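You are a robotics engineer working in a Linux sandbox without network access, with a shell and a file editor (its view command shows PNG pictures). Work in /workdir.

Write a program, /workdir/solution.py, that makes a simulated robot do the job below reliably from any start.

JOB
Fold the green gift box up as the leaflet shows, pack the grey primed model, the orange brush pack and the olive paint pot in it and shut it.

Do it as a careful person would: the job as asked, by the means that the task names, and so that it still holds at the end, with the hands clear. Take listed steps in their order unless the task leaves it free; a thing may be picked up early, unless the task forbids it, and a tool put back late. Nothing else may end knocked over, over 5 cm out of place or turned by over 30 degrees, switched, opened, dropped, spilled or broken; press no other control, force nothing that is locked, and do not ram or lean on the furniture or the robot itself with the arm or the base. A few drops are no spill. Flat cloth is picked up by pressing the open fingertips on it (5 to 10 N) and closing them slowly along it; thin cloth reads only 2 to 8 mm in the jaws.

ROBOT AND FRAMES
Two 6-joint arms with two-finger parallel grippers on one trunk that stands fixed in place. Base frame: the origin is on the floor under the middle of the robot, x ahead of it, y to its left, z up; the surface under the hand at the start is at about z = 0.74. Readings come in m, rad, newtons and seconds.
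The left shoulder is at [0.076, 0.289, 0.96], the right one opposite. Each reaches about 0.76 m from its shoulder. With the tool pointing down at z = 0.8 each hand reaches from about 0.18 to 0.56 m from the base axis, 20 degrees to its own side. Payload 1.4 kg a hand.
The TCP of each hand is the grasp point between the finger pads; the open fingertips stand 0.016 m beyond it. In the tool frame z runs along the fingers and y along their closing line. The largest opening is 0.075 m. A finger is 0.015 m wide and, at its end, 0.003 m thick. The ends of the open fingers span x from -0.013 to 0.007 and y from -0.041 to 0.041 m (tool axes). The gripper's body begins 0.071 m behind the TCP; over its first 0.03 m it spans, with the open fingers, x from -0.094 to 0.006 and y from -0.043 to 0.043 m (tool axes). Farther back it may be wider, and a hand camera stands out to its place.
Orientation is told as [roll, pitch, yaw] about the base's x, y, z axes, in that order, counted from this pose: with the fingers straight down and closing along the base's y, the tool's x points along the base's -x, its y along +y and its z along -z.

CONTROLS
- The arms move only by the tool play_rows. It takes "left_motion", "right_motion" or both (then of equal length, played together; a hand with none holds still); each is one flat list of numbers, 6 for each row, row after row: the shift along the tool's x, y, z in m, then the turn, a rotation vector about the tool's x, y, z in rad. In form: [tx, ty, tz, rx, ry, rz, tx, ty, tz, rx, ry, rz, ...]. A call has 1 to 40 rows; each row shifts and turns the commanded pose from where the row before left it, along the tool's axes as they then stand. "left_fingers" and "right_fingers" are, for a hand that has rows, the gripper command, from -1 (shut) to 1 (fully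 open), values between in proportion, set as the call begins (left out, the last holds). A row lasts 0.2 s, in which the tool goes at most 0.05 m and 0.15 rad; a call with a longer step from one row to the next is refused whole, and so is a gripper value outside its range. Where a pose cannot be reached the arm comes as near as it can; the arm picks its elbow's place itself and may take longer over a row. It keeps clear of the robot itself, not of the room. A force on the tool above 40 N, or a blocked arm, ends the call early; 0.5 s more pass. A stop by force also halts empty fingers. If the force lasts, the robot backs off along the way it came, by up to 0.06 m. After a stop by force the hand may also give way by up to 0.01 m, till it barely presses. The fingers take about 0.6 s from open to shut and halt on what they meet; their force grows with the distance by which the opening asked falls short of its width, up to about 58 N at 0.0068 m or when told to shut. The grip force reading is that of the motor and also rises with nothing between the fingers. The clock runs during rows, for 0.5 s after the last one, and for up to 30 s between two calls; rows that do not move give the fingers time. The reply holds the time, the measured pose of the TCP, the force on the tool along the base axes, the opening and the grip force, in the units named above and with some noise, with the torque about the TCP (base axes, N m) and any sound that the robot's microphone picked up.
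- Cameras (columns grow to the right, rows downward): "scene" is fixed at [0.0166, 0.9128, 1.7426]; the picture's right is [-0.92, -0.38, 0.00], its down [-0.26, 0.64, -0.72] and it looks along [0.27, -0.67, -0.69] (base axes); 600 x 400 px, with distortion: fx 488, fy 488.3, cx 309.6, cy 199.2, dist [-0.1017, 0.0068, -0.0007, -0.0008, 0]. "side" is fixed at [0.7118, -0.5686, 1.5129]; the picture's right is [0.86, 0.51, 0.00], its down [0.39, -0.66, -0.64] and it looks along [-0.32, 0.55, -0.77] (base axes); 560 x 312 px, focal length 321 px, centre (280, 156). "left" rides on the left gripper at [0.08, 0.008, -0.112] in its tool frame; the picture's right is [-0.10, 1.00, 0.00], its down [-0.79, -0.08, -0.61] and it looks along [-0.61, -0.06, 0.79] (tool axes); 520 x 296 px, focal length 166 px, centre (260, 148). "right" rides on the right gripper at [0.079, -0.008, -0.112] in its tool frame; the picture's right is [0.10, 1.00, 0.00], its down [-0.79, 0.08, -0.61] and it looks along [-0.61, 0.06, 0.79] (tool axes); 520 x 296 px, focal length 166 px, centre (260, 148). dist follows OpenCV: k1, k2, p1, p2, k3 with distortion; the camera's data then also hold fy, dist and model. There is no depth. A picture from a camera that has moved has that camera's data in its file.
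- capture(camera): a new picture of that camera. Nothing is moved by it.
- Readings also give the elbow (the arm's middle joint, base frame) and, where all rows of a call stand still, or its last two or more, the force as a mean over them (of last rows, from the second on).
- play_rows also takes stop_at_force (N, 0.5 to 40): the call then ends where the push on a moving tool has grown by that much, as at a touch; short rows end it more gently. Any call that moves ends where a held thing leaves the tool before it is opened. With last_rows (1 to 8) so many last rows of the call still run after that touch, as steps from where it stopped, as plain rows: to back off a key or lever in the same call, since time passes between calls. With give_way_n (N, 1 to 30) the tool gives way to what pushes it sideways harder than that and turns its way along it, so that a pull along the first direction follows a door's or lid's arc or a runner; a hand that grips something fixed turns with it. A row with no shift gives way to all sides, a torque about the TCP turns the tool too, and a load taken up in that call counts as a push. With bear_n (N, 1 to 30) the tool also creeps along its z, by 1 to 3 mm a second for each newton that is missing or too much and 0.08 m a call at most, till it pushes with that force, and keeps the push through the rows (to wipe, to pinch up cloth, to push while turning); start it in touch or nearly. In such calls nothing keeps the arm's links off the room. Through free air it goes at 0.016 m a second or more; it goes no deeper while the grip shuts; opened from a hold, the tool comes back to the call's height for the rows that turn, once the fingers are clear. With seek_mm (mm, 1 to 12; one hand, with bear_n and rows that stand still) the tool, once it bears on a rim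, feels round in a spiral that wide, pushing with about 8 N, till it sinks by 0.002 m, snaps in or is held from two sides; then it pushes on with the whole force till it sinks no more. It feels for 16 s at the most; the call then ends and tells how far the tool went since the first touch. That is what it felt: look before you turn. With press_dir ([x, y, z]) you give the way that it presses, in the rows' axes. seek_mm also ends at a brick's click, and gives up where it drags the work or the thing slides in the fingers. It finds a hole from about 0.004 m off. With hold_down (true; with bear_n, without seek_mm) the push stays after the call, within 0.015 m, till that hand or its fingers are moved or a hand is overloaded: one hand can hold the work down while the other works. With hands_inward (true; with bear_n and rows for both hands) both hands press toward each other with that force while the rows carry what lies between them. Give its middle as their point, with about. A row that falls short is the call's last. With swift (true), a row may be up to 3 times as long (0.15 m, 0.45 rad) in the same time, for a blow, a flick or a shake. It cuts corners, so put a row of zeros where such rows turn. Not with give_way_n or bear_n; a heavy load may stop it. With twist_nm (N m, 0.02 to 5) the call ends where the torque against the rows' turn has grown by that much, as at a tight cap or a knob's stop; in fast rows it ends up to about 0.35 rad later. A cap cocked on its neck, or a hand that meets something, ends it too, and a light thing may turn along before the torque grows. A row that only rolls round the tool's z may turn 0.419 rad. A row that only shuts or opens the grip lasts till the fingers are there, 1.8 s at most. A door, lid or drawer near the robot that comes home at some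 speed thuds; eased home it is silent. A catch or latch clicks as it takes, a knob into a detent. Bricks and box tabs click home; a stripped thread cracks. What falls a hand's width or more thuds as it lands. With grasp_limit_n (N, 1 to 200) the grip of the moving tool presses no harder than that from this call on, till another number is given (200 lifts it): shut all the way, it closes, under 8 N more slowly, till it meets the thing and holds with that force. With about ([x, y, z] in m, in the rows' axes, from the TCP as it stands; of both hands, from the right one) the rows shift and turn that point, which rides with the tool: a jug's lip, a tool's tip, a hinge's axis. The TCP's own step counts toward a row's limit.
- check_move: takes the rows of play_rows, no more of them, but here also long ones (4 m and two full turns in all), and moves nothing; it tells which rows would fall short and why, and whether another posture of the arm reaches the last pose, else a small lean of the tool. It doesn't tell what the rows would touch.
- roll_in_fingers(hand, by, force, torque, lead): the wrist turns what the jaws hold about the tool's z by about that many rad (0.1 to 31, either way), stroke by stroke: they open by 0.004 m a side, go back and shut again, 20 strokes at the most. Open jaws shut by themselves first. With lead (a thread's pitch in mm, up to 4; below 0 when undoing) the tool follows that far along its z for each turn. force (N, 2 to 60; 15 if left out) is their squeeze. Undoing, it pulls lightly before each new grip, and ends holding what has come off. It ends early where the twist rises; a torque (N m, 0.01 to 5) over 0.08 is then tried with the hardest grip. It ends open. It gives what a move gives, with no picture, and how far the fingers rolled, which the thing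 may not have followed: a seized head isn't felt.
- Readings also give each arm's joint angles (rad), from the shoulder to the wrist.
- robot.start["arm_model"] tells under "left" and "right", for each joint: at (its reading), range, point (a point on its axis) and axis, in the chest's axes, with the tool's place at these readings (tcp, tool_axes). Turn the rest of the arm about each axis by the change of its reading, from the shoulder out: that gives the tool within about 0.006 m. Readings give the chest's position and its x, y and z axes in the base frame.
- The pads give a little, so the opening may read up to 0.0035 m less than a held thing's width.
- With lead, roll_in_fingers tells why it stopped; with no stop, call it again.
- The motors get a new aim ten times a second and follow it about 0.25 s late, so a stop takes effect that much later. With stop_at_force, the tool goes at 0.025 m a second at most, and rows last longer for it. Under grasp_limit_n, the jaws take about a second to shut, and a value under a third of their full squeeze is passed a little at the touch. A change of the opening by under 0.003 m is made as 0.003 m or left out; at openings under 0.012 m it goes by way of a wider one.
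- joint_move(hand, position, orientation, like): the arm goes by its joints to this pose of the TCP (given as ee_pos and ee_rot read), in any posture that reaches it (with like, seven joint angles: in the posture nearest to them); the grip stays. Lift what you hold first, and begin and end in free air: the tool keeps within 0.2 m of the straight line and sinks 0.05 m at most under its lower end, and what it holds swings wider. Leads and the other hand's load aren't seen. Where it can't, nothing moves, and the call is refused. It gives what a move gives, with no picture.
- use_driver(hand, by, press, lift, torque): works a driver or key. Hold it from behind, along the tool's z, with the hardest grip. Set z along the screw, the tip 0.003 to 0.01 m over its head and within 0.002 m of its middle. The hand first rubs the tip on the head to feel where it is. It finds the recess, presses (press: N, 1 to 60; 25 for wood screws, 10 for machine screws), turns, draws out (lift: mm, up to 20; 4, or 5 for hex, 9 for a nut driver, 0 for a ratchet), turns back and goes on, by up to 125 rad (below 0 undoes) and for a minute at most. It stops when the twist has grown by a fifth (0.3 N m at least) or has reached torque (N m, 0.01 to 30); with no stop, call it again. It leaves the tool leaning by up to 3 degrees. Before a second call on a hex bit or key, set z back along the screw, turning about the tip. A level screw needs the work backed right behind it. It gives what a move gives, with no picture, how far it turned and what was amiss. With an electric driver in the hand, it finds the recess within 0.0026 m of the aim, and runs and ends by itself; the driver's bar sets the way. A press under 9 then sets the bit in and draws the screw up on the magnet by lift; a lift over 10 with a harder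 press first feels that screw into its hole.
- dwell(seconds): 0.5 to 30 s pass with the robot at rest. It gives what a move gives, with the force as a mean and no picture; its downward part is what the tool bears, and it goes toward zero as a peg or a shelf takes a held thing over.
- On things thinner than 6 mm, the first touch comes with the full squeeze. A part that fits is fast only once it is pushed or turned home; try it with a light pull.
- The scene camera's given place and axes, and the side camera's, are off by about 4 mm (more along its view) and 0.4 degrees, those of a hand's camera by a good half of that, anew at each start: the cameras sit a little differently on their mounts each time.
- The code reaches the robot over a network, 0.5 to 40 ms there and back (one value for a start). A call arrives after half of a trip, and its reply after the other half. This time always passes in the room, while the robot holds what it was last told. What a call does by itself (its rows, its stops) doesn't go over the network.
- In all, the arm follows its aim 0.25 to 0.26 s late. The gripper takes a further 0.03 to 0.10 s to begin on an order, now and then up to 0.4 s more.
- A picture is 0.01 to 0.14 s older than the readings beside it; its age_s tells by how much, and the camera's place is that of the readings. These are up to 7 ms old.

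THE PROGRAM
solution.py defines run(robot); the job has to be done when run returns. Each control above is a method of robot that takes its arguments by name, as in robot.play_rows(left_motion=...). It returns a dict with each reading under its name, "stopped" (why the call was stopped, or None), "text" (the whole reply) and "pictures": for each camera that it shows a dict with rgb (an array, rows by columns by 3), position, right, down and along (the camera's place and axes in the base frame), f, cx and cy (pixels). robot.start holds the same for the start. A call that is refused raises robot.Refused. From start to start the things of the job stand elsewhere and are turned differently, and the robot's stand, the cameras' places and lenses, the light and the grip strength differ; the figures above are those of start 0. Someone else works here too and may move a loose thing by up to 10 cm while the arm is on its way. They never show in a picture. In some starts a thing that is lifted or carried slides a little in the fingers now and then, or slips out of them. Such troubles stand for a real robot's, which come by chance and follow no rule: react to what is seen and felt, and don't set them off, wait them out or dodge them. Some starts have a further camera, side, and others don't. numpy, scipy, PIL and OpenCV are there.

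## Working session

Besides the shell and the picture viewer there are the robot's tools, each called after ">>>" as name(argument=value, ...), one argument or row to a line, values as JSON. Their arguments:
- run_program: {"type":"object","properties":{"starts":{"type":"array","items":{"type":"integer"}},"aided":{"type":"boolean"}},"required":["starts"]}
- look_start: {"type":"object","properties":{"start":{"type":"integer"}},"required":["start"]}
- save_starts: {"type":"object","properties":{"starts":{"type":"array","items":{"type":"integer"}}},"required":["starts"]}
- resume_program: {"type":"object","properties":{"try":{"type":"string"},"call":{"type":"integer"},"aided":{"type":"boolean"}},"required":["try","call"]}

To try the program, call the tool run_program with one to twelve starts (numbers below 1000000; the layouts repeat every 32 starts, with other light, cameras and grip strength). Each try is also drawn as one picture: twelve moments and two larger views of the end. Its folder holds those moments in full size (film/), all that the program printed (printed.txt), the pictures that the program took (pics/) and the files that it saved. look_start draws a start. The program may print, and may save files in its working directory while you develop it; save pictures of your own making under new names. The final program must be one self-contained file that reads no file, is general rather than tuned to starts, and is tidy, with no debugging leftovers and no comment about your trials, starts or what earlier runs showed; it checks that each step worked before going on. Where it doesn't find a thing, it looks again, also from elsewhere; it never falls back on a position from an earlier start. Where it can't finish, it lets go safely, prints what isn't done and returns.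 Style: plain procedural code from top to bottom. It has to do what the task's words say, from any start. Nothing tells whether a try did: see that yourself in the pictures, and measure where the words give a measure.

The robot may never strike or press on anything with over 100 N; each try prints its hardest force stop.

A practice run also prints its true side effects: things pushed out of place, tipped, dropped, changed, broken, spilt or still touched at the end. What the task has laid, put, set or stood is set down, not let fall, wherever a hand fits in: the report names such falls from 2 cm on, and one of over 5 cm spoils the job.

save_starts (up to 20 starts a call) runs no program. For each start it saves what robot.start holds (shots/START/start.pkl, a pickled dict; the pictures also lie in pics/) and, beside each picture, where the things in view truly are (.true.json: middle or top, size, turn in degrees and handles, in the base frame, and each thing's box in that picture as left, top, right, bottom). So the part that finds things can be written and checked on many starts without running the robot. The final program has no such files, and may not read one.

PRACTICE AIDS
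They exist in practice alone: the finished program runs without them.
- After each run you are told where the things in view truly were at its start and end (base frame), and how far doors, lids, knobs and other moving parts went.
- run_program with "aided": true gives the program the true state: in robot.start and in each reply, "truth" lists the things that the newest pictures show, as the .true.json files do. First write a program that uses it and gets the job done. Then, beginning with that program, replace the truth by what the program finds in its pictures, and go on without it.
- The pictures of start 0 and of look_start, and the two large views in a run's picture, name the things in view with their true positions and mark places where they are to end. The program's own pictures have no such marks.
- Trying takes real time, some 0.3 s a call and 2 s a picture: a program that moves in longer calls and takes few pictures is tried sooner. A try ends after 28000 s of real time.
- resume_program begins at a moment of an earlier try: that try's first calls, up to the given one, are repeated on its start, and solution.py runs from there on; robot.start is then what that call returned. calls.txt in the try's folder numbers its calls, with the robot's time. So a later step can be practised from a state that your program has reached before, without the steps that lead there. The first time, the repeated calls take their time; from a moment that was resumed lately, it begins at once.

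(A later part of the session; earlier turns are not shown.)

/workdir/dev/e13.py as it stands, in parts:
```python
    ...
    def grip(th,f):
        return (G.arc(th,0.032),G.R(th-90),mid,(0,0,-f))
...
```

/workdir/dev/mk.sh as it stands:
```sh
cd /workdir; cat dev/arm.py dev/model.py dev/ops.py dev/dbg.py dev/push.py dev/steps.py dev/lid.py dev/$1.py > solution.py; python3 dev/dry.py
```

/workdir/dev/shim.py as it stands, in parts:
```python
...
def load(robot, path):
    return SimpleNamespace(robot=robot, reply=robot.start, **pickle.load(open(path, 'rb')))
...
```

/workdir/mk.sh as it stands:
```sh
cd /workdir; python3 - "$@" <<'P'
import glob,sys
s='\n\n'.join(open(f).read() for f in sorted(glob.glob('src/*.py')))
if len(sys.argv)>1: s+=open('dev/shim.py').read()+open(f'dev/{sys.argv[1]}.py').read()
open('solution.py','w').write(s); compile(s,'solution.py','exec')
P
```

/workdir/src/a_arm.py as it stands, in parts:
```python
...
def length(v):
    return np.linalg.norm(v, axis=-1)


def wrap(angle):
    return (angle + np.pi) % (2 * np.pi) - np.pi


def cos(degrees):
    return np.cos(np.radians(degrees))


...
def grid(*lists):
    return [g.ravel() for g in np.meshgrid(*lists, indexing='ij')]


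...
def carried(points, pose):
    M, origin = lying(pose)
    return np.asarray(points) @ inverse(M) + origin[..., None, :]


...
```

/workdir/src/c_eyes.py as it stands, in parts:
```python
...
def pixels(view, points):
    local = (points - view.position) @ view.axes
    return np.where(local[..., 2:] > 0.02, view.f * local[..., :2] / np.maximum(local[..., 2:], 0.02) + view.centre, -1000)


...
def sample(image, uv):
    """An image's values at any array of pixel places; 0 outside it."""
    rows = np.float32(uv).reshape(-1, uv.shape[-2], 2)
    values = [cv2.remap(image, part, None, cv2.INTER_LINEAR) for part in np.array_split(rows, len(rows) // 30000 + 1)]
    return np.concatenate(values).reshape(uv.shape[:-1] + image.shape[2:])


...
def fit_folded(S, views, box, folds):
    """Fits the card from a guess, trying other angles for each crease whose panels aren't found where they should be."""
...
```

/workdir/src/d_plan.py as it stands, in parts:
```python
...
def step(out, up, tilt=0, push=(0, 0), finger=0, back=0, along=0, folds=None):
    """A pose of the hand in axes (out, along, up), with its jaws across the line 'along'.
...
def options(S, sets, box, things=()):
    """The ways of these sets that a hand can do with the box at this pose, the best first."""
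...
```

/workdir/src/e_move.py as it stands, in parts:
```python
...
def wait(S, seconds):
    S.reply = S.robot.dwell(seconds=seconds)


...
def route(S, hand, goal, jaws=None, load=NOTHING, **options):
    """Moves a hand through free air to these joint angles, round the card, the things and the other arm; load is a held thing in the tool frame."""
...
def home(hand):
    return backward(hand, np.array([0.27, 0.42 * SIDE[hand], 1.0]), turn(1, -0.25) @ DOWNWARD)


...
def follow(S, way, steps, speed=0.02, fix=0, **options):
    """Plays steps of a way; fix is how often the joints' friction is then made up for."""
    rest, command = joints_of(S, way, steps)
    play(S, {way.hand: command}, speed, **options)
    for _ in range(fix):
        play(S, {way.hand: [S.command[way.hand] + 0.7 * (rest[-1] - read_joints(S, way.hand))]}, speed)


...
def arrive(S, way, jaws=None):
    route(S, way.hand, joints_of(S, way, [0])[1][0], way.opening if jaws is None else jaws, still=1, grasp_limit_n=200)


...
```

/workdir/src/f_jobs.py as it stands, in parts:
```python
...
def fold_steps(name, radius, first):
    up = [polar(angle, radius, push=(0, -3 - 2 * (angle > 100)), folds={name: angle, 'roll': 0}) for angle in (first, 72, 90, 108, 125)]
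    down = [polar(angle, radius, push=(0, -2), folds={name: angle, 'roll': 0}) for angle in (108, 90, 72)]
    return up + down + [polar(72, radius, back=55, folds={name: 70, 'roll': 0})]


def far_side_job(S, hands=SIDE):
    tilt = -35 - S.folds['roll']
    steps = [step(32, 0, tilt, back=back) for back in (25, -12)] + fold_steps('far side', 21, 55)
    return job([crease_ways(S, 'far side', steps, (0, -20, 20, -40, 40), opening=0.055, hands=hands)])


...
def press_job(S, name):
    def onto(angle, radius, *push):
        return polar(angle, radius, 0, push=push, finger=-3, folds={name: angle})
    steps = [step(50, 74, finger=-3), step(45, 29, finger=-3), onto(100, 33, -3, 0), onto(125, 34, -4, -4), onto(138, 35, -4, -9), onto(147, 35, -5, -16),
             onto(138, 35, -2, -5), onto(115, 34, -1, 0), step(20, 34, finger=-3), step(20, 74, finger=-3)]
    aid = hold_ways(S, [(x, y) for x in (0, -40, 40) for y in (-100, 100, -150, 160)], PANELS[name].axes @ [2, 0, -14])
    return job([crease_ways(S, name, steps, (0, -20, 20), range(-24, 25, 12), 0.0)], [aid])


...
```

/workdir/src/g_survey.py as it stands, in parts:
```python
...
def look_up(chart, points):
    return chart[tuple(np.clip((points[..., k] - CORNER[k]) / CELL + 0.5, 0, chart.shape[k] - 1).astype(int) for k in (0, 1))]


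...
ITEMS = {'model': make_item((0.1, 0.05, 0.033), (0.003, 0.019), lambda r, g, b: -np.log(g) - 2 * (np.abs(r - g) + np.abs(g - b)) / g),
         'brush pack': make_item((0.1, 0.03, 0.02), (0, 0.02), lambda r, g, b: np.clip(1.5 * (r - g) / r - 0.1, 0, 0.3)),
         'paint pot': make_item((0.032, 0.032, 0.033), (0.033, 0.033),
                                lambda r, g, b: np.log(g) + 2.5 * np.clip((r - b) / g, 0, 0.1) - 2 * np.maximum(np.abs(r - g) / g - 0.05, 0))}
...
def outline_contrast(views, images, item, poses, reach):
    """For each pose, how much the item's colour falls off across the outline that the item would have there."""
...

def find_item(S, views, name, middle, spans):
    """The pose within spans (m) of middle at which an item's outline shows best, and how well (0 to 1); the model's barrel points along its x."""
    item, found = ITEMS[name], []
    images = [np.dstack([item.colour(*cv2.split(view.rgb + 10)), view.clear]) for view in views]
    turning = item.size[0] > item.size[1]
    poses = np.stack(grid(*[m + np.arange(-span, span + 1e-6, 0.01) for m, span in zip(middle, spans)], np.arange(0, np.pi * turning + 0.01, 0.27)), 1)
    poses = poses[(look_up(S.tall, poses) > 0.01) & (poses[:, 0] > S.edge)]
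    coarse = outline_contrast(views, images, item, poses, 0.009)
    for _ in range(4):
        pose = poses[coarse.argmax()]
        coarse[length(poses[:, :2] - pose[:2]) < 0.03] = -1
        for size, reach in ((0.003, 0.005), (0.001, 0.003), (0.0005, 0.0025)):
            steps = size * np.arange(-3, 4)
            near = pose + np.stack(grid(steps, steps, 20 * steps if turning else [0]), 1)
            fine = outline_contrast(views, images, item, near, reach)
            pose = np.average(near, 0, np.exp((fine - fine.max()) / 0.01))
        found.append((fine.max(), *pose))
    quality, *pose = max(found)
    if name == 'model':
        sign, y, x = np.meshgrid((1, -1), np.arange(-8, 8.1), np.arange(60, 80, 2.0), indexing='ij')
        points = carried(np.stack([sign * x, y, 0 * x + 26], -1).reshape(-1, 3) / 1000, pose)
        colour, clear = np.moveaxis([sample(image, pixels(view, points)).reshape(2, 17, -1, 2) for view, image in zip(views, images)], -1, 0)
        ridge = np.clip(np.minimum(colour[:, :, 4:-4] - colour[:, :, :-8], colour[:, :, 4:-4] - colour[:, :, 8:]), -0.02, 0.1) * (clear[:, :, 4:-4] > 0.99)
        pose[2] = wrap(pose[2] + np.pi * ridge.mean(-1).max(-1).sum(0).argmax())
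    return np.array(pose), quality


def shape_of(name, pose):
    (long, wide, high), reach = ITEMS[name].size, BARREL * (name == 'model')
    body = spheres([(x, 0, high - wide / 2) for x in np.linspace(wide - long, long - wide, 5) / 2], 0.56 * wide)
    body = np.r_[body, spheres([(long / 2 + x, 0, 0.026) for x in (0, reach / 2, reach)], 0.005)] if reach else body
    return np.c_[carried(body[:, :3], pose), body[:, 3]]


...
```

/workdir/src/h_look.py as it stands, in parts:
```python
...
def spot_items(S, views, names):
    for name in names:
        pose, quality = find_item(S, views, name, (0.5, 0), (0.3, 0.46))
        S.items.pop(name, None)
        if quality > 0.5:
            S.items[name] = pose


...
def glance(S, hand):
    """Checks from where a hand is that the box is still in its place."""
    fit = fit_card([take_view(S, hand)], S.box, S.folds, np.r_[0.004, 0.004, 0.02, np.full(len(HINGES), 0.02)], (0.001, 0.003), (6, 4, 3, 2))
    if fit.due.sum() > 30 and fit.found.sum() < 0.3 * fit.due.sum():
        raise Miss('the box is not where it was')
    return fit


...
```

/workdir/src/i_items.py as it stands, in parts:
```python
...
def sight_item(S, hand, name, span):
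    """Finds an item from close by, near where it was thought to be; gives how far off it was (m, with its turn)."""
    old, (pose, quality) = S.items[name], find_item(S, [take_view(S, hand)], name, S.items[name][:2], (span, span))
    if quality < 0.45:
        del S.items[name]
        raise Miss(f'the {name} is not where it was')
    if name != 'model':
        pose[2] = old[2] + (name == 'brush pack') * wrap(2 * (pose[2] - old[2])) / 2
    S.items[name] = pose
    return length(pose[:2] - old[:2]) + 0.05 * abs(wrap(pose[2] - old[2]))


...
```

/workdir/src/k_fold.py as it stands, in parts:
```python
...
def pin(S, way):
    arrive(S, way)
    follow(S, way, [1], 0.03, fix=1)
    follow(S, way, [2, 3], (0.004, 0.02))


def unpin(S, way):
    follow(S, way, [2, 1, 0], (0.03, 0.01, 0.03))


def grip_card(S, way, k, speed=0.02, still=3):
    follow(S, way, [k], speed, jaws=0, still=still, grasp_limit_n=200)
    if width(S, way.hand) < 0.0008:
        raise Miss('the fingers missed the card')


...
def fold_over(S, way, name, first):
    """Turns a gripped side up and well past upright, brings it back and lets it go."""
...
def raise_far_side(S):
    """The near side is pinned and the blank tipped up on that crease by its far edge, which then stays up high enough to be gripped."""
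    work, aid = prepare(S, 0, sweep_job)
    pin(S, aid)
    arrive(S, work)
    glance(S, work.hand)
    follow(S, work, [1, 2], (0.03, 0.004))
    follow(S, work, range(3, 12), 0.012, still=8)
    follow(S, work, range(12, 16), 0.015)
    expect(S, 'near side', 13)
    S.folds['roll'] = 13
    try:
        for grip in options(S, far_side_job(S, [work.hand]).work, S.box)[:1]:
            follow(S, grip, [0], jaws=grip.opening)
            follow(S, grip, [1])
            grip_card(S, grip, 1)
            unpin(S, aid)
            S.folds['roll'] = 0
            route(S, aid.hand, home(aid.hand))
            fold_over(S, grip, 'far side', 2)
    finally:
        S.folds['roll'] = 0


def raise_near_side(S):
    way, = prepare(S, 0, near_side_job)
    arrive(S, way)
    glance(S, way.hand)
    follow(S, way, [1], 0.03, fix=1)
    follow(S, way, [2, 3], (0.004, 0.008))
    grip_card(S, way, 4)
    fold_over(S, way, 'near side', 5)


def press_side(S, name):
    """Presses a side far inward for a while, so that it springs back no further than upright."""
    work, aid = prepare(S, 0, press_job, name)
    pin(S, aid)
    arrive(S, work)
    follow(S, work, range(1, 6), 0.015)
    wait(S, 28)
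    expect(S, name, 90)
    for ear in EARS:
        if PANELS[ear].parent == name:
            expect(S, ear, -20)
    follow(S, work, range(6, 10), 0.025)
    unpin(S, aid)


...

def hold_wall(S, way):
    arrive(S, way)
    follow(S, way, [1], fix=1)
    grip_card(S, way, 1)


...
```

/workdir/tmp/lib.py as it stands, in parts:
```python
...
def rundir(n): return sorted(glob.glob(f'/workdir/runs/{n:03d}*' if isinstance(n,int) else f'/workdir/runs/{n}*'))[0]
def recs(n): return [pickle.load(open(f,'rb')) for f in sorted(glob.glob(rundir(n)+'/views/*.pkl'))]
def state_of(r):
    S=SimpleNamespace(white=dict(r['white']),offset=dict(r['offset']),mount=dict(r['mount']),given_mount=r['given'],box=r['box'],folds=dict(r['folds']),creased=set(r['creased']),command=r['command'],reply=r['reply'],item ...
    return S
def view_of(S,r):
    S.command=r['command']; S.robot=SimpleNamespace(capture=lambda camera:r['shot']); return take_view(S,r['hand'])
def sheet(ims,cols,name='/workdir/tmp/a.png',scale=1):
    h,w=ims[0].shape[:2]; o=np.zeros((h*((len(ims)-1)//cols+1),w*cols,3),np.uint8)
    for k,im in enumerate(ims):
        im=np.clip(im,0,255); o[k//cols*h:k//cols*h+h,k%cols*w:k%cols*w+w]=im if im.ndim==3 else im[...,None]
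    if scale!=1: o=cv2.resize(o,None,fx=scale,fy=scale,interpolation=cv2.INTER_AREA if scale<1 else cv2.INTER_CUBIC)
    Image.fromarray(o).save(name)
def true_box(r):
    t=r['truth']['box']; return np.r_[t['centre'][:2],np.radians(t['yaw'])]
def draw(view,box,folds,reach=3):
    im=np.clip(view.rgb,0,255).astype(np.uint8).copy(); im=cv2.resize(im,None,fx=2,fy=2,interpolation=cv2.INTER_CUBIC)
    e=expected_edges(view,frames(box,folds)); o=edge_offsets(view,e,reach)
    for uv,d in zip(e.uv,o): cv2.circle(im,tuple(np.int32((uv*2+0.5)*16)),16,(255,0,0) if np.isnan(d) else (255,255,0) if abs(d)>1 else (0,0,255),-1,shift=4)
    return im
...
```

View /workdir/tmp/a.png

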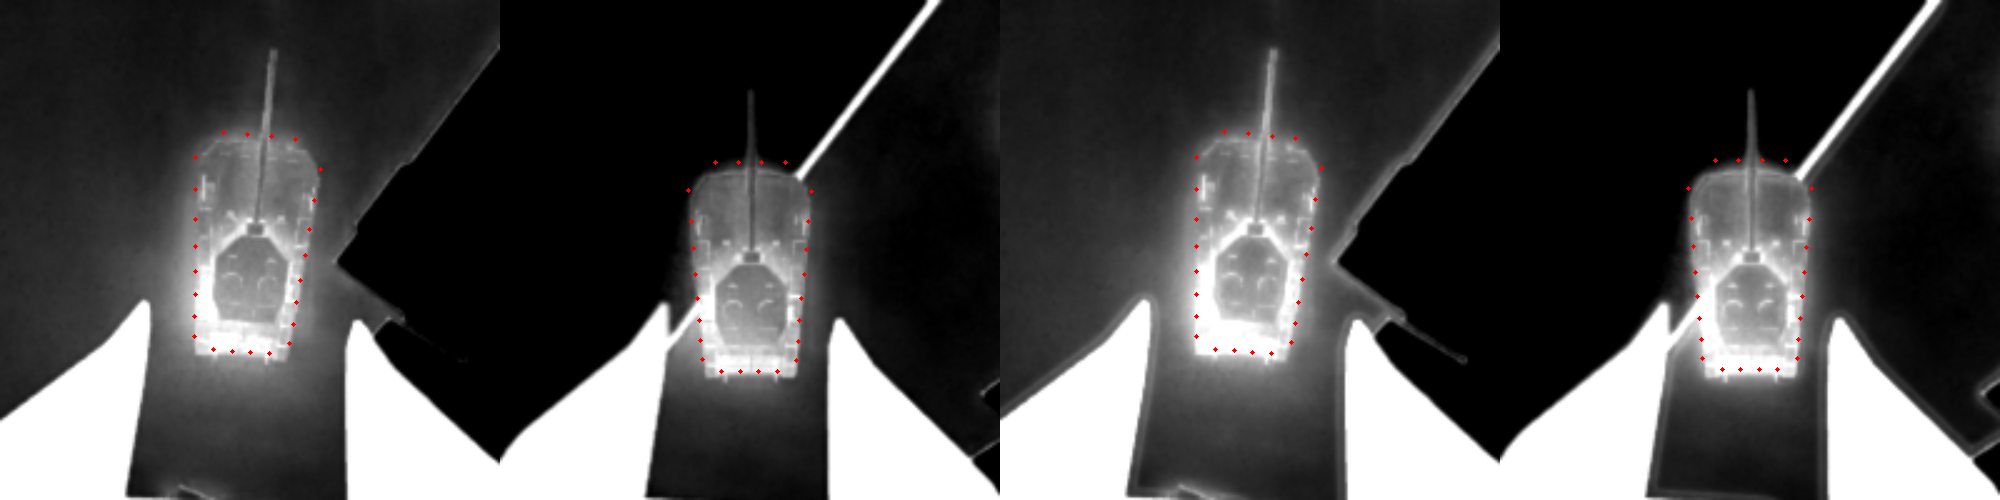

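```bash
cd /workdir; export OMP_NUM_THREADS=1 OPENBLAS_NUM_THREADS=1
python3 - <<'E'
import re
p='src/g_survey.py'; s=open(p).read()
a=s.index('def find_item'); b=s.index('def shape_of')
s=s[:a]+'''def find_item(S, views, name, middle, spans):
    """The pose within spans (m) of the pose middle at which an item's outline shows best, and how well (0 to 1); the model's barrel points along its x."""
    item, found, pose = ITEMS[name], [], np.array(middle, float)
    images = [np.dstack([item.colour(*cv2.split(view.rgb + 10)), view.clear]) for view in views]
    turning, spacing = item.size[0] > item.size[1], 0.01 if len(views) > 2 else 0.006
    poses = np.stack(grid(*[m + np.arange(-span, span + 1e-6, spacing) for m, span in zip(middle, spans)], np.arange(0, np.pi * turning + 0.01, 27 * spacing)), 1)
    poses = poses[(look_up(S.tall, poses) > 0.01) & (poses[:, 0] > S.edge)]
    coarse = outline_contrast(views, images, item, poses, 0.9 * spacing)
    for _ in range(6):
        for size, reach in ((0.003, 0.005), (0.0015, 0.003), (0.0005, 0.0025)):
            steps = size * np.arange(-3, 4)
            near = pose + np.stack(grid(steps, steps, 20 * steps if turning else [0]), 1)
            fine = outline_contrast(views, images, item, near, reach)
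            pose = np.average(near[fine > fine.max() - 0.02], 0) if size < 0.001 else near[fine.argmax()]
        found.append((fine.max(), *pose))
        pose = poses[coarse.argmax()]
        coarse[length(poses[:, :2] - pose[:2]) < 0.02] = -1
    quality, *pose = max(found)
    if name == 'model':
        sign, y, x = np.meshgrid((1, -1), np.arange(-12, 12.1), np.arange(60, 80, 2.0), indexing='ij')
        points = carried(np.stack([sign * x, y, 0 * x + 26], -1).reshape(-1, 3) / 1000, pose)
        colour, clear = np.moveaxis([sample(image, pixels(view, points)).reshape(2, 25, -1, 2) for view, image in zip(views, images)], -1, 0)
        ridge = np.clip(np.minimum(colour[:, :, 4:-4] - colour[:, :, :-8], colour[:, :, 4:-4] - colour[:, :, 8:]), -0.02, 0.1) * (clear[:, :, 4:-4] > 0.99)
        ends = ridge.mean(-1).max(-1).sum(0)
        pose[2] = wrap(pose[2] + np.pi * (ends[1] > ends[0] + 0.03 * np.cos(pose[2] - middle[2]) * (len(views) == 1)))
    return np.array(pose), quality


'''+s[b:]
open(p,'w').write(s)
p='src/h_look.py'; s=open(p).read()
s=s.replace("name, (0.5, 0), (0.3, 0.46))","name, (0.5, 0, 0), (0.3, 0.46))"); open(p,'w').write(s)
p='src/i_items.py'; s=open(p).read()
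s=s.replace("name, S.items[name][:2], (span, span))","name, S.items[name], (span, span))").replace("quality < 0.45","quality < 0.4"); open(p,'w').write(s)
E
cat > tmp/t2.py <<'E'
exec(open('/workdir/tmp/lib.py').read())
R=recs(88); S0=pickle.load(open(rundir(88)+'/stage1.pkl','rb'))
for k in [10,15,16,17,18,19,20,21,26,27,28]:
    r=R[k]; S=state_of(r); S.tall=S0['tall']; S.edge=S0['edge']; v=view_of(S,r); t=time.time()
    print(k,*[(p,round(q,2)) for p,q in [find_item(S,[v],'model',np.array((0.48,-0.153,0) if k<28 else (0.48,-0.28,0))+d,(0.11,0.11)) for d in ((0,0,-2.7),(0.06,0.05,-1.1),(-0.05,0.08,0.4))]],round(time.time()-t,1))
# false-positive level
for k in (29,30,31,48):
    r=R[k]; S=state_of(r); S.tall=S0['tall']; S.edge=S0['edge']; v=view_of(S,r)
    print(k,[(n,round(find_item(S,[v],n,np.array((0.33,-0.1,0) if k<40 else (0.45,0.1,0)),(0.11,0.11))[1],2)) for n in ITEMS])
E
python3 tmp/t2.py
```

```text
10 (array([ 0.481, -0.152, -2.688]), np.float64(0.6)) (array([ 0.481, -0.152, -2.688]), np.float64(0.6)) (array([ 0.481, -0.153, -2.692]), np.float64(0.6)) 0.8
15 (array([ 0.481, -0.153, -2.697]), np.float64(0.57)) (array([ 0.481, -0.153, -2.688]), np.float64(0.57)) (array([ 0.481, -0.153, -2.699]), np.float64(0.57)) 0.7
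16 (array([ 0.481, -0.154, -2.691]), np.float64(0.61)) (array([ 0.48 , -0.153, -2.674]), np.float64(0.59)) (array([ 0.482, -0.154, -2.701]), np.float64(0.61)) 0.7
17 (array([ 0.481, -0.152, -2.639]), np.float64(0.54)) (array([ 0.481, -0.152, -2.691]), np.float64(0.57)) (array([ 0.481, -0.152, -2.627]), np.float64(0.53)) 0.7
18 (array([ 0.48 , -0.154, -2.684]), np.float64(0.63)) (array([ 0.48 , -0.154, -2.69 ]), np.float64(0.63)) (array([ 0.48 , -0.154, -2.697]), np.float64(0.62)) 0.7
19 (array([ 0.481, -0.152, -2.63 ]), np.float64(0.57)) (array([ 0.481, -0.152, -2.627]), np.float64(0.57)) (array([ 0.481, -0.152, -2.627]), np.float64(0.57)) 0.7
20 (array([ 0.482, -0.152, -2.699]), np.float64(0.61)) (array([ 0.482, -0.152, -2.697]), np.float64(0.61)) (array([ 0.482, -0.152, -2.694]), np.float64(0.61)) 0.7
21 (array([ 0.482, -0.154, -2.69 ]), np.float64(0.57)) (array([ 0.482, -0.154, -2.692]), np.float64(0.57)) (array([ 0.482, -0.154, -2.685]), np.float64(0.57)) 0.7
26 (array([ 0.481, -0.154, -2.703]), np.float64(0.61)) (array([ 0.481, -0.154, -2.703]), np.float64(0.61)) (array([ 0.481, -0.154, -2.703]), np.float64(0.61)) 0.6
27 (array([ 0.481, -0.152, -2.693]), np.float64(0.6)) (array([ 0.481, -0.152, -2.697]), np.float64(0.59)) (array([ 0.481, -0.152, -2.693]), np.float64(0.59)) 0.7
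28 (array([ 0.483, -0.276, -2.542]), np.float64(0.68)) (array([ 0.482, -0.277, -2.544]), np.float64(0.68)) (array([ 0.482, -0.277, -2.544]), np.float64(0.68)) 0.7
29 [('model', np.float64(0.38)), ('brush pack', np.float64(0.69)), ('paint pot', np.float64(0.75))]
30 [('model', np.float64(0.41)), ('brush pack', np.float64(0.68)), ('paint pot', np.float64(0.75))]
31 [('model', np.float64(0.41)), ('brush pack', np.float64(0.73)), ('paint pot', np.float64(0.44))]
48 [('model', np.float64(0.35)), ('brush pack', np.float64(0.0)), ('paint pot', np.float64(0.46))]
```

```bash
cd /workdir; export OMP_NUM_THREADS=1 OPENBLAS_NUM_THREADS=1
python3 - <<'E'
p='src/i_items.py'; s=open(p).read()
s=s.replace("if quality < 0.4:","if quality < (0.42 if length(pose[:2] - old[:2]) < 0.015 else 0.5):"); open(p,'w').write(s)
E
cat > tmp/t3.py <<'E'
exec(open('/workdir/tmp/lib.py').read())
R=recs(88); ims=[]
for k in (48,49,51,54):
    r=R[k]; S=state_of(r); v=view_of(S,r)
    print(k,S.box,true_box(r),{n:round(a) for n,a in S.folds.items() if abs(a)>1},{n:t['now'] for n,t in r['truth'].items() if abs(t.get('now',0))>1})
    ims.append(draw(v,S.box,S.folds))
sheet(ims,2,scale=0.8)
E
python3 tmp/t3.py; sed -n 165,185p runs/088*/calls.txt | cut -c1-150
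```

```text
48 [0.417 0.083 0.52 ] [0.412 0.096 0.559] {} {}
49 [0.417 0.083 0.52 ] [0.414 0.101 0.559] {'near side': 13} {'left side': 10.8, 'left lid wing': 1.4}
51 [0.42  0.088 0.526] [0.414 0.101 0.559] {'near side': 11} {'left side': 3.8, 'left lid wing': 1.4}
54 [0.436 0.088 0.515] [0.43  0.101 0.541] {'far side': 70, 'near side': 15} {'left side': 15.1, 'left lid wing': 1.4, 'right side': 68.6}
165 287.3 s play_rows
166 288.2 s play_rows
167 288.9 s play_rows
168 291.2 s play_rows
169 294.9 s play_rows
170 294.9 s capture
171 297.1 s play_rows
172 304.4 s play_rows
173 307.8 s play_rows
174 309.5 s play_rows
175 310.4 s play_rows
176 312.1 s play_rows
177 313.5 s play_rows
178 315.2 s play_rows
179 315.9 s play_rows
180 319.0 s play_rows
181 320.5 s play_rows
182 325.9 s play_rows
183 328.8 s play_rows
184 328.8 s capture
185 333.0 s play_rows
```

View /workdir/tmp/a.png

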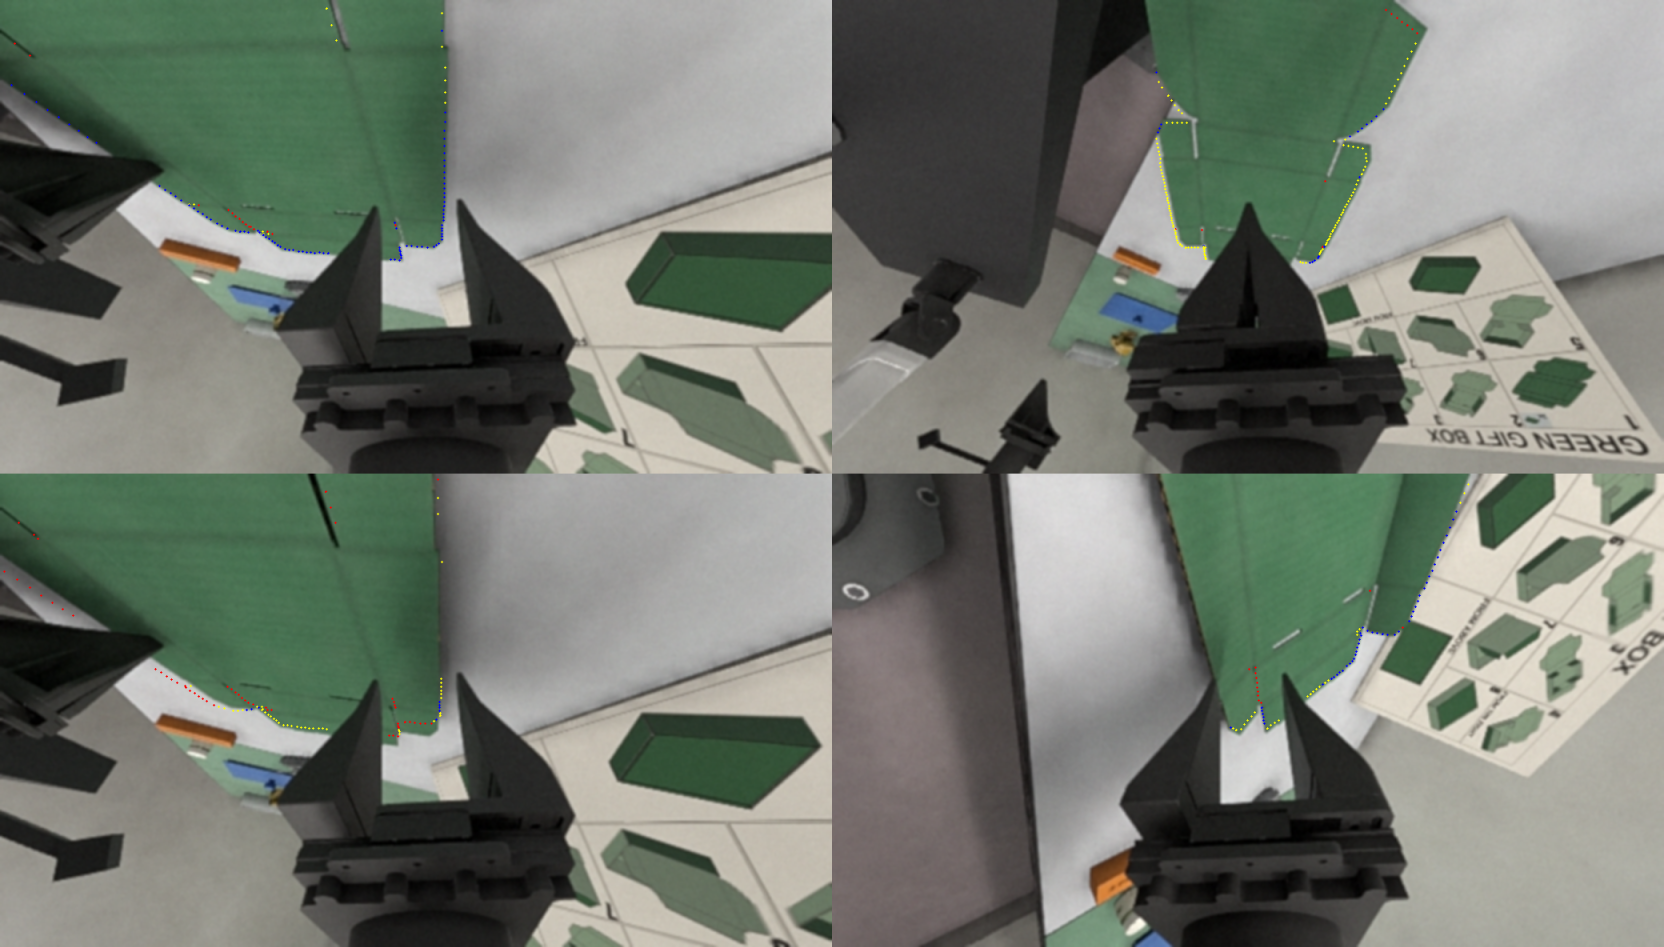

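```bash
cd /workdir; export OMP_NUM_THREADS=1 OPENBLAS_NUM_THREADS=1
python3 - <<'E'
def sub(p,a,b,n=1):
    s=open(p).read(); assert s.count(a)>=1,(p,a); open(p,'w').write(s.replace(a,b) if n==0 else s.replace(a,b,n))
sub('src/f_jobs.py','''    tilt = -35 - S.folds['roll']
    steps = [step(32, 0, tilt, back=back) for back in (25, -12)] + fold_steps('far side', 21, 55)
''','''    steps = [step(62, 45, -35, finger=27), step(62, 5, -35, finger=27), step(34, 0, -35, (-1, -2), 27)] + fold_steps('far side', 21, 55)
''')
sub('src/f_jobs.py',"folds={name: angle, 'roll': 0})","folds={name: angle})",0)
sub('src/f_jobs.py',"folds={name: 70, 'roll': 0})","folds={name: 70})")
sub('src/f_jobs.py',"onto(147, 35, -5, -16)","onto(149, 35, -4, -13)")
s=open('src/k_fold.py').read(); a=s.index("    S.folds['roll'] = 13"); b=s.index("def raise_near_side")
s=s[:a]+'''    for grip in options(S, far_side_job(S, [work.hand]).work, S.box)[:1]:
        follow(S, grip, [0], jaws=grip.opening)
        follow(S, grip, [1], fix=1)
        follow(S, grip, [2], 0.008)
        grip_card(S, grip, 2)
        unpin(S, aid)
        route(S, aid.hand, home(aid.hand))
        fold_over(S, grip, 'far side', 3)


'''+s[b:]
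open('src/k_fold.py','w').write(s)
sub('src/k_fold.py','''    arrive(S, way)
    follow(S, way, [1], 0.03, fix=1)
    follow(S, way, [2, 3], (0.004, 0.02))''','''    arrive(S, way)
    glance(S, way.hand)
    follow(S, way, [1], 0.03, fix=1)
    follow(S, way, [2, 3], (0.004, 0.02))''')
sub('src/k_fold.py','''    arrive(S, work)
    glance(S, work.hand)
    follow(S, work, [1, 2], (0.03, 0.004))''','''    arrive(S, work)
    follow(S, work, [1, 2], (0.03, 0.004))''')
sub('src/k_fold.py',"follow(S, work, range(1, 6), 0.015)\n    wait(S, 28)","follow(S, work, range(1, 6), 0.015, fix=2)\n    wait(S, 28)")
sub('src/k_fold.py','''def hold_wall(S, way):
    arrive(S, way)
''','''def hold_wall(S, way):
    arrive(S, way)
    glance(S, way.hand)
''')
E
echo "def run(robot): go(robot, 4, 6, '/workdir/runs/088_start22/stage4.pkl')" > dev/r2.py; ./mk.sh r2
```

```text
(no output)
```

>>> resume_program(
  try="088_start22",
  call=251,
  aided=true,
)

```text
start 22: the program ran to its end; ended at 945 s after 174 calls; force stops 0; side effects: none; picture: runs/089_start22/film.png
truly, at the start (base frame, m): green gift box middle [0.38, 0.076, 0.741], turned 2.0 degrees; grey primed model middle [0.477, -0.145, 0.757], turned -62.0 degrees; green gift box inside top [0.38, 0.078, 0.743], turned 2.0 degrees; orange brush pack middle [0.321, -0.212, 0.75], turned 0.0 degrees; olive paint pot middle [0.309, -0.15, 0.756], turned -64.0 degrees; green gift box left side middle [0.264, 0.073, 0.741], turned to 0.0 degrees (shut 90.0, open 0.0); green gift box left back ear middle [0.261, 0.173, 0.741], turned to 0.0 degrees (shut 90.0, open 0.0); green gift box back wall middle [0.377, 0.177, 0.741], turned to -0.0 degrees (shut 90.0, open 0.0); green gift box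 inner wall middle [0.384, -0.081, 0.741], turned to -0.0 degrees (shut 90.0, open 0.0); green gift box wall top middle [0.383, -0.053, 0.741], turned to -0.0 degrees (shut 90.0, open 0.0); green gift box left front ear middle [0.267, -0.03, 0.741], turned to -0.0 degrees (shut 90.0, open 0.0); green gift box front wall middle [0.383, -0.025, 0.741], turned to -0.0 degrees (shut 90.0, open 0.0); green gift box left lid wing middle [0.268, 0.273, 0.741], turned to 0.0 degrees (shut 90.0, open 0.0); green gift box lid middle [0.374, 0.273, 0.741], turned to 0.0 degrees (shut 90.0, open 0.0); green gift box right side middle [0.496, 0.079, 0.741], turned to 0.0 degrees (shut 90.0, open 0.0); green gift box right back ear middle [0.493, 0.18, 0.741], turned to 0.0 degrees (shut 90.0, open 0.0)
truly, at the end (base frame, m): green gift box middle [0.4, 0.037, 0.742], turned -5.0 degrees; grey primed model middle [0.484, -0.271, 0.757], turned -53.0 degrees; green gift box inside top [0.4, 0.039, 0.743], turned -5.0 degrees; orange brush pack middle [0.321, -0.212, 0.75], turned 0.0 degrees; olive paint pot middle [0.313, -0.293, 0.756], turned -62.0 degrees; green gift box wall top middle [0.394, -0.036, 0.791], turned to 80.7 degrees (shut 90.0, open 0.0); green gift box left front ear middle [0.332, -0.03, 0.766], turned to 89.6 degrees (shut 90.0, open 0.0); green gift box inner wall middle [0.394, -0.032, 0.767], turned to 98.4 degrees (shut 90.0, open 0.0); green gift box front wall middle [0.394, -0.039, 0.766], turned to 89.5 degrees (shut 90.0, open 0.0); green gift box left side middle [0.31, 0.045, 0.766], turned to 91.0 degrees (shut 90.0, open 0.0); green gift box left lid wing middle [0.312, 0.246, 0.742], turned to 1.2 degrees (shut 90.0, open 0.0); green gift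 box left back ear middle [0.343, 0.119, 0.765], turned to 83.3 degrees (shut 90.0, open 0.0); green gift box right front ear middle [0.456, -0.041, 0.766], turned to 89.6 degrees (shut 90.0, open 0.0); green gift box lid middle [0.417, 0.234, 0.742], turned to -0.0 degrees (shut 90.0, open 0.0); green gift box back wall middle [0.409, 0.138, 0.742], turned to 0.0 degrees (shut 90.0, open 0.0); green gift box right side middle [0.492, 0.029, 0.766], turned to 90.0 degrees (shut 90.0, open 0.0)
truly, parts that move: green gift box left side turns from 90 (shut) to 0 (open) degrees: 0 at the start, 0 to 161.7 on the way, 91 at the end; green gift box left back ear turns from 90 (shut) to 0 (open) degrees: 0 at the start, -76.2 to 149.1 on the way, 83.3 at the end; green gift box back wall turns from 90 (shut) to 0 (open) degrees: -0 at the start, -2 to 13.8 on the way, 0 at the end; green gift box inner wall turns from 90 (shut) to 0 (open) degrees: -0 at the start, -3.2 to 109.5 on the way, 98.4 at the end; green gift box wall top turns from 90 (shut) to 0 (open) degrees: -0 at the start, -0.5 to 95.4 on the way, 80.7 at the end; green gift box left front ear turns from 90 (shut) to 0 (open) degrees: -0 at the start, -75.8 to 130 on the way, 89.6 at the end; green gift box front wall turns from 90 (shut) to 0 (open) degrees: -0 at the start, -2.8 to 90.5 on the way, 89.5 at the end; green gift box left lid wing turns from 90 (shut) to 0 (open) degrees: 0 at the start, 0 to 1.4 on the way, 1.2 at the end
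done lock_front 174 box 0.407 0.027 -6 off [ 7.2 -9.5 -1. ] NS=89 FS=95(90) NF=86(90) FF=90 NB=74(83) FB=85(88) FW=89 WT=71(81) IW=87(98)
```

```bash
cd /workdir; cat runs/089*/log.txt | cut -c1-220
```

```text
531s ## 4 fold_ears call 0 real 0
531s fold_ear far front ear 130
531s   best_place 0.80 [ 0.4    0.04  -0.087]
531s move_box [ 0.4    0.04  -0.087]
541s   grip_card 1.9
553s   look box 0.402 0.039 -5 off [  3.5 -11.3  -1.6] NS=93(95) FS=91 NF=-39(-43) FF=-16 NB=-39(-43) FB=-14
553s   prepare r16:0.80 l440:0.80
556s   glance 93/108 [ 1.  -1.  -0.3]
562s   glance 148/191 [ 0.8 -2.  -0.4]
565s   grip_card 1.9
601s   look box 0.405 0.038 -4 off [  3.3 -10.8  -1.6] NS=93 FS=91 NF=-38(-43) FF=77 NB=-39(-43) FB=-13
601s fold_ear near front ear 130
601s   best_place 0.80 [0.4   0.04  0.033]
601s move_box [0.4   0.04  0.033]
611s   grip_card 1.9
622s   look box 0.403 0.040 2 off [  3.6 -11.2  -1.8] NS=91 FS=91 NF=-38(-43) FF=77 NB=-39(-43) FB=-13
622s   prepare r11:0.80 l310:0.80
627s   glance 109/126 [-1.7 -1.9 -0.2]
635s   glance 106/124 [ 0.9  0.8 -0.6]
637s   grip_card 1.9
674s   look box 0.400 0.038 2 off [  5.3 -11.3  -1.5] NS=86 FS=90 NF=78 FF=77 NB=-39(-43) FB=-9(-15)
674s fold_ear far back ear 148
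678s   prepare l3:0.80 r420:0.80
682s   glance 103/120 [-2.9 -0.1 -0.6]
688s   glance 87/117 [ 0.  -1.2 -0.6]
690s   grip_card 2.2
728s   look box 0.400 0.040 0 off [  1.9 -11.4  -2. ] NS=87 FS=90 NF=78 FF=76 NB=-39(-43) FB=84(89)
728s fold_ear near back ear 148
732s   prepare l5:0.80 r250:0.80
735s   glance 88/100 [-1.   0.4 -0. ]
743s   glance 143/166 [ 1.4 -2.5  0.2]
746s   grip_card 1.9
784s   look box 0.402 0.043 4 off [  9.9 -11.1  -0.2] NS=90 FS=96(88) NF=76 FF=79 NB=80(89) FB=87
784s ## 5 fold_front call 104 real 286
784s raise_front
784s   best_place 0.80 [ 0.4    0.04  -0.087]
784s move_box [ 0.4    0.04  -0.087]
794s   grip_card 2.4
805s   look box 0.394 0.039 -4 off [  5.  -10.9  -2.1] NS=96(88) FS=92(90) NF=78 FF=78 NB=84(89) FB=84(89)
805s   prepare r10:0.80 l20:0.80
810s   glance 123/213 [ 3.  -5.1  0.7]
813s   grip_card 1.9
822s   grip_card 2.4
869s   look box 0.407 0.029 -7 off [  2.1 -10.8  -1.8] NS=89 FS=83 NF=88 FF=80 NB=75(83) FB=84(88) FW=51 WT=5 IW=7
869s straighten far side
869s   prepare l38:0.80
879s   grip_card 2.2
890s   look box 0.403 0.030 -6 off [  1.7 -12.3  -2.3] NS=100(91) FS=91 NF=90 FF=86 NB=80(83) FB=83(88) FW=50 WT=2(5) IW=10(7)
890s ## 6 lock_front call 149 real 425
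890s roll_in
890s   prepare r27:0.80 l83:0.80
894s   glance 68/141 [-0.7 -0.4 -0.2]
  >> play_rows 935.8 heard: click, click
945s   look box 0.407 0.027 -6 off [ 7.2 -9.5 -1. ] NS=89 FS=95(90) NF=86(90) FF=90 NB=74(83) FB=85(88) FW=89 WT=71(81) IW=87(98)
```

View /workdir/runs/089_start22/film.png

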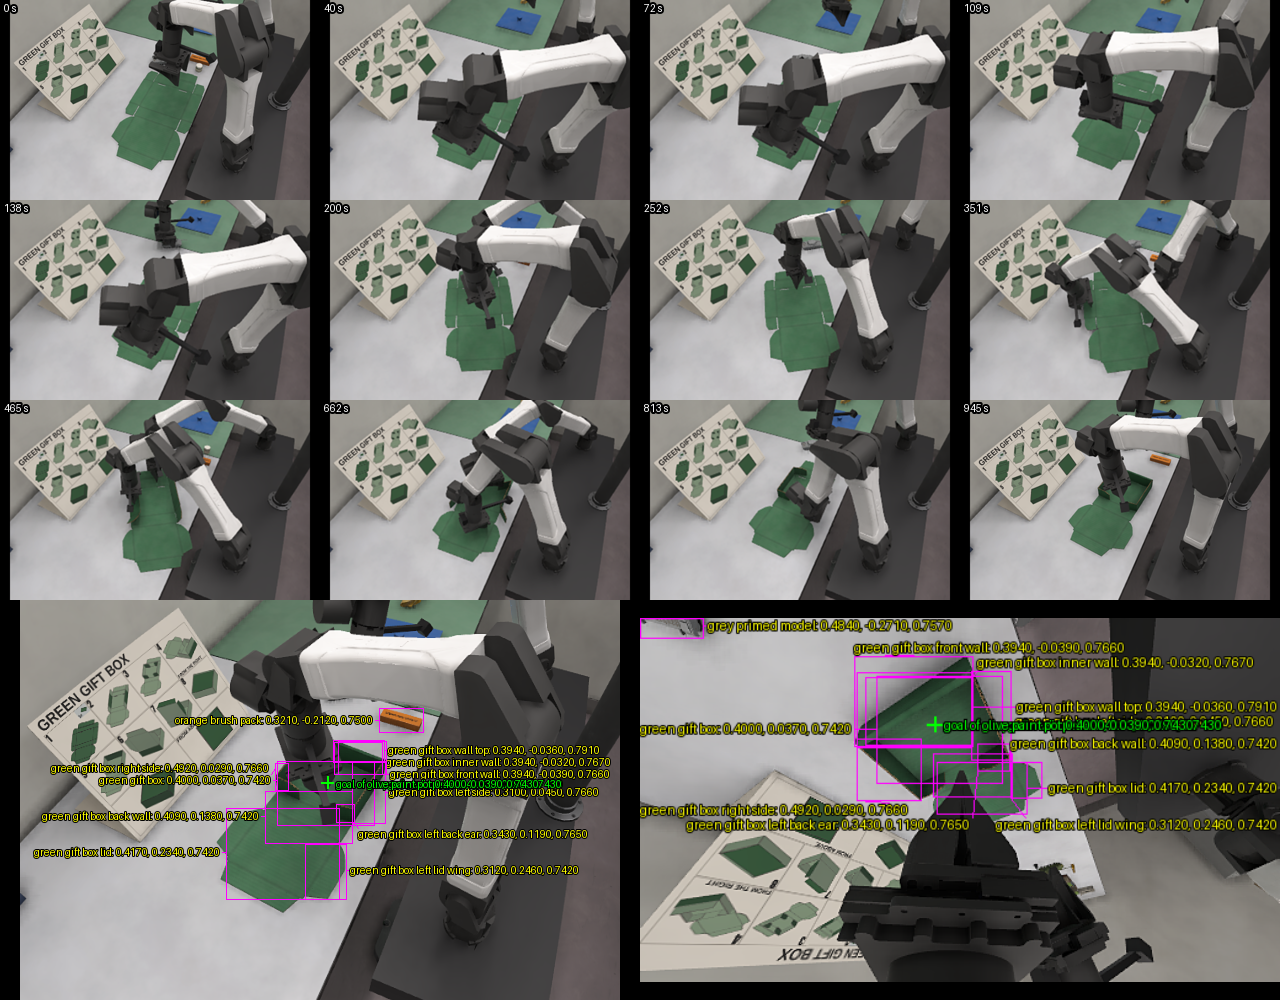

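```bash
cd /workdir; export OMP_NUM_THREADS=1 OPENBLAS_NUM_THREADS=1; tail -2 runs/089*/calls.txt
cat > tmp/t3.py <<'E'
exec(open('/workdir/tmp/lib.py').read())
R=recs(89); ims=[]
print([(k,r['hand'][0],round(r['reply']['time'])) for k,r in enumerate(R)])
for t in (784,890):
    k=[k for k,r in enumerate(R) if abs(r['reply']['time']-t)<1][-1]
    S=state_of(R[k]); V=[view_of(S,r) for r in R[k-1:k+1]]
    fit=fit_folded(S,V,S.box,S.folds); print(fit.box,fit.found.sum(),fit.due.sum(),{n:round(a) for n,a in fit.folds.items() if abs(a)>2})
    ims+=[draw(v,fit.box,fit.folds)[:440,200:840] for v in fit.views]
sheet(ims,2,scale=1.4)
E
python3 tmp/t3.py
```

```text
424 944.7 s play_rows
425 944.7 s capture
[(0, 'l', 549), (1, 'r', 553), (2, 'l', 556), (3, 'r', 562), (4, 'l', 598), (5, 'r', 601), (6, 'l', 619), (7, 'r', 622), (8, 'l', 627), (9, 'r', 635), (10, 'l', 671), (11, 'r', 674), (12, 'r', 682), (13, 'l', 688), (14, 'l', 725), (15, 'r', 728), (16, 'r', 735), (17, 'l', 743), (18, 'l', 780), (19, 'r', 784), (20, 'l', 801), (21, 'r', 805), (22, 'l', 810), (23, 'l', 866), (24, 'r', 869), (25, 'l', 888), (26, 'r', 890), (27, 'l', 894), (28, 'l', 942), (29, 'r', 945)]
[0.402 0.043 0.067] 333.2379462533586 473.0 {'far side': 96, 'near side': 90, 'far front ear': 79, 'near front ear': 76, 'far back ear': 87, 'near back ear': 80}
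[ 0.403  0.03  -0.111] 350.7625432293841 540.0 {'far side': 90, 'near side': 100, 'far front ear': 86, 'near front ear': 90, 'far back ear': 83, 'near back ear': 80, 'front wall': 50, 'wall top': 2, 'inner wall': 10}
```

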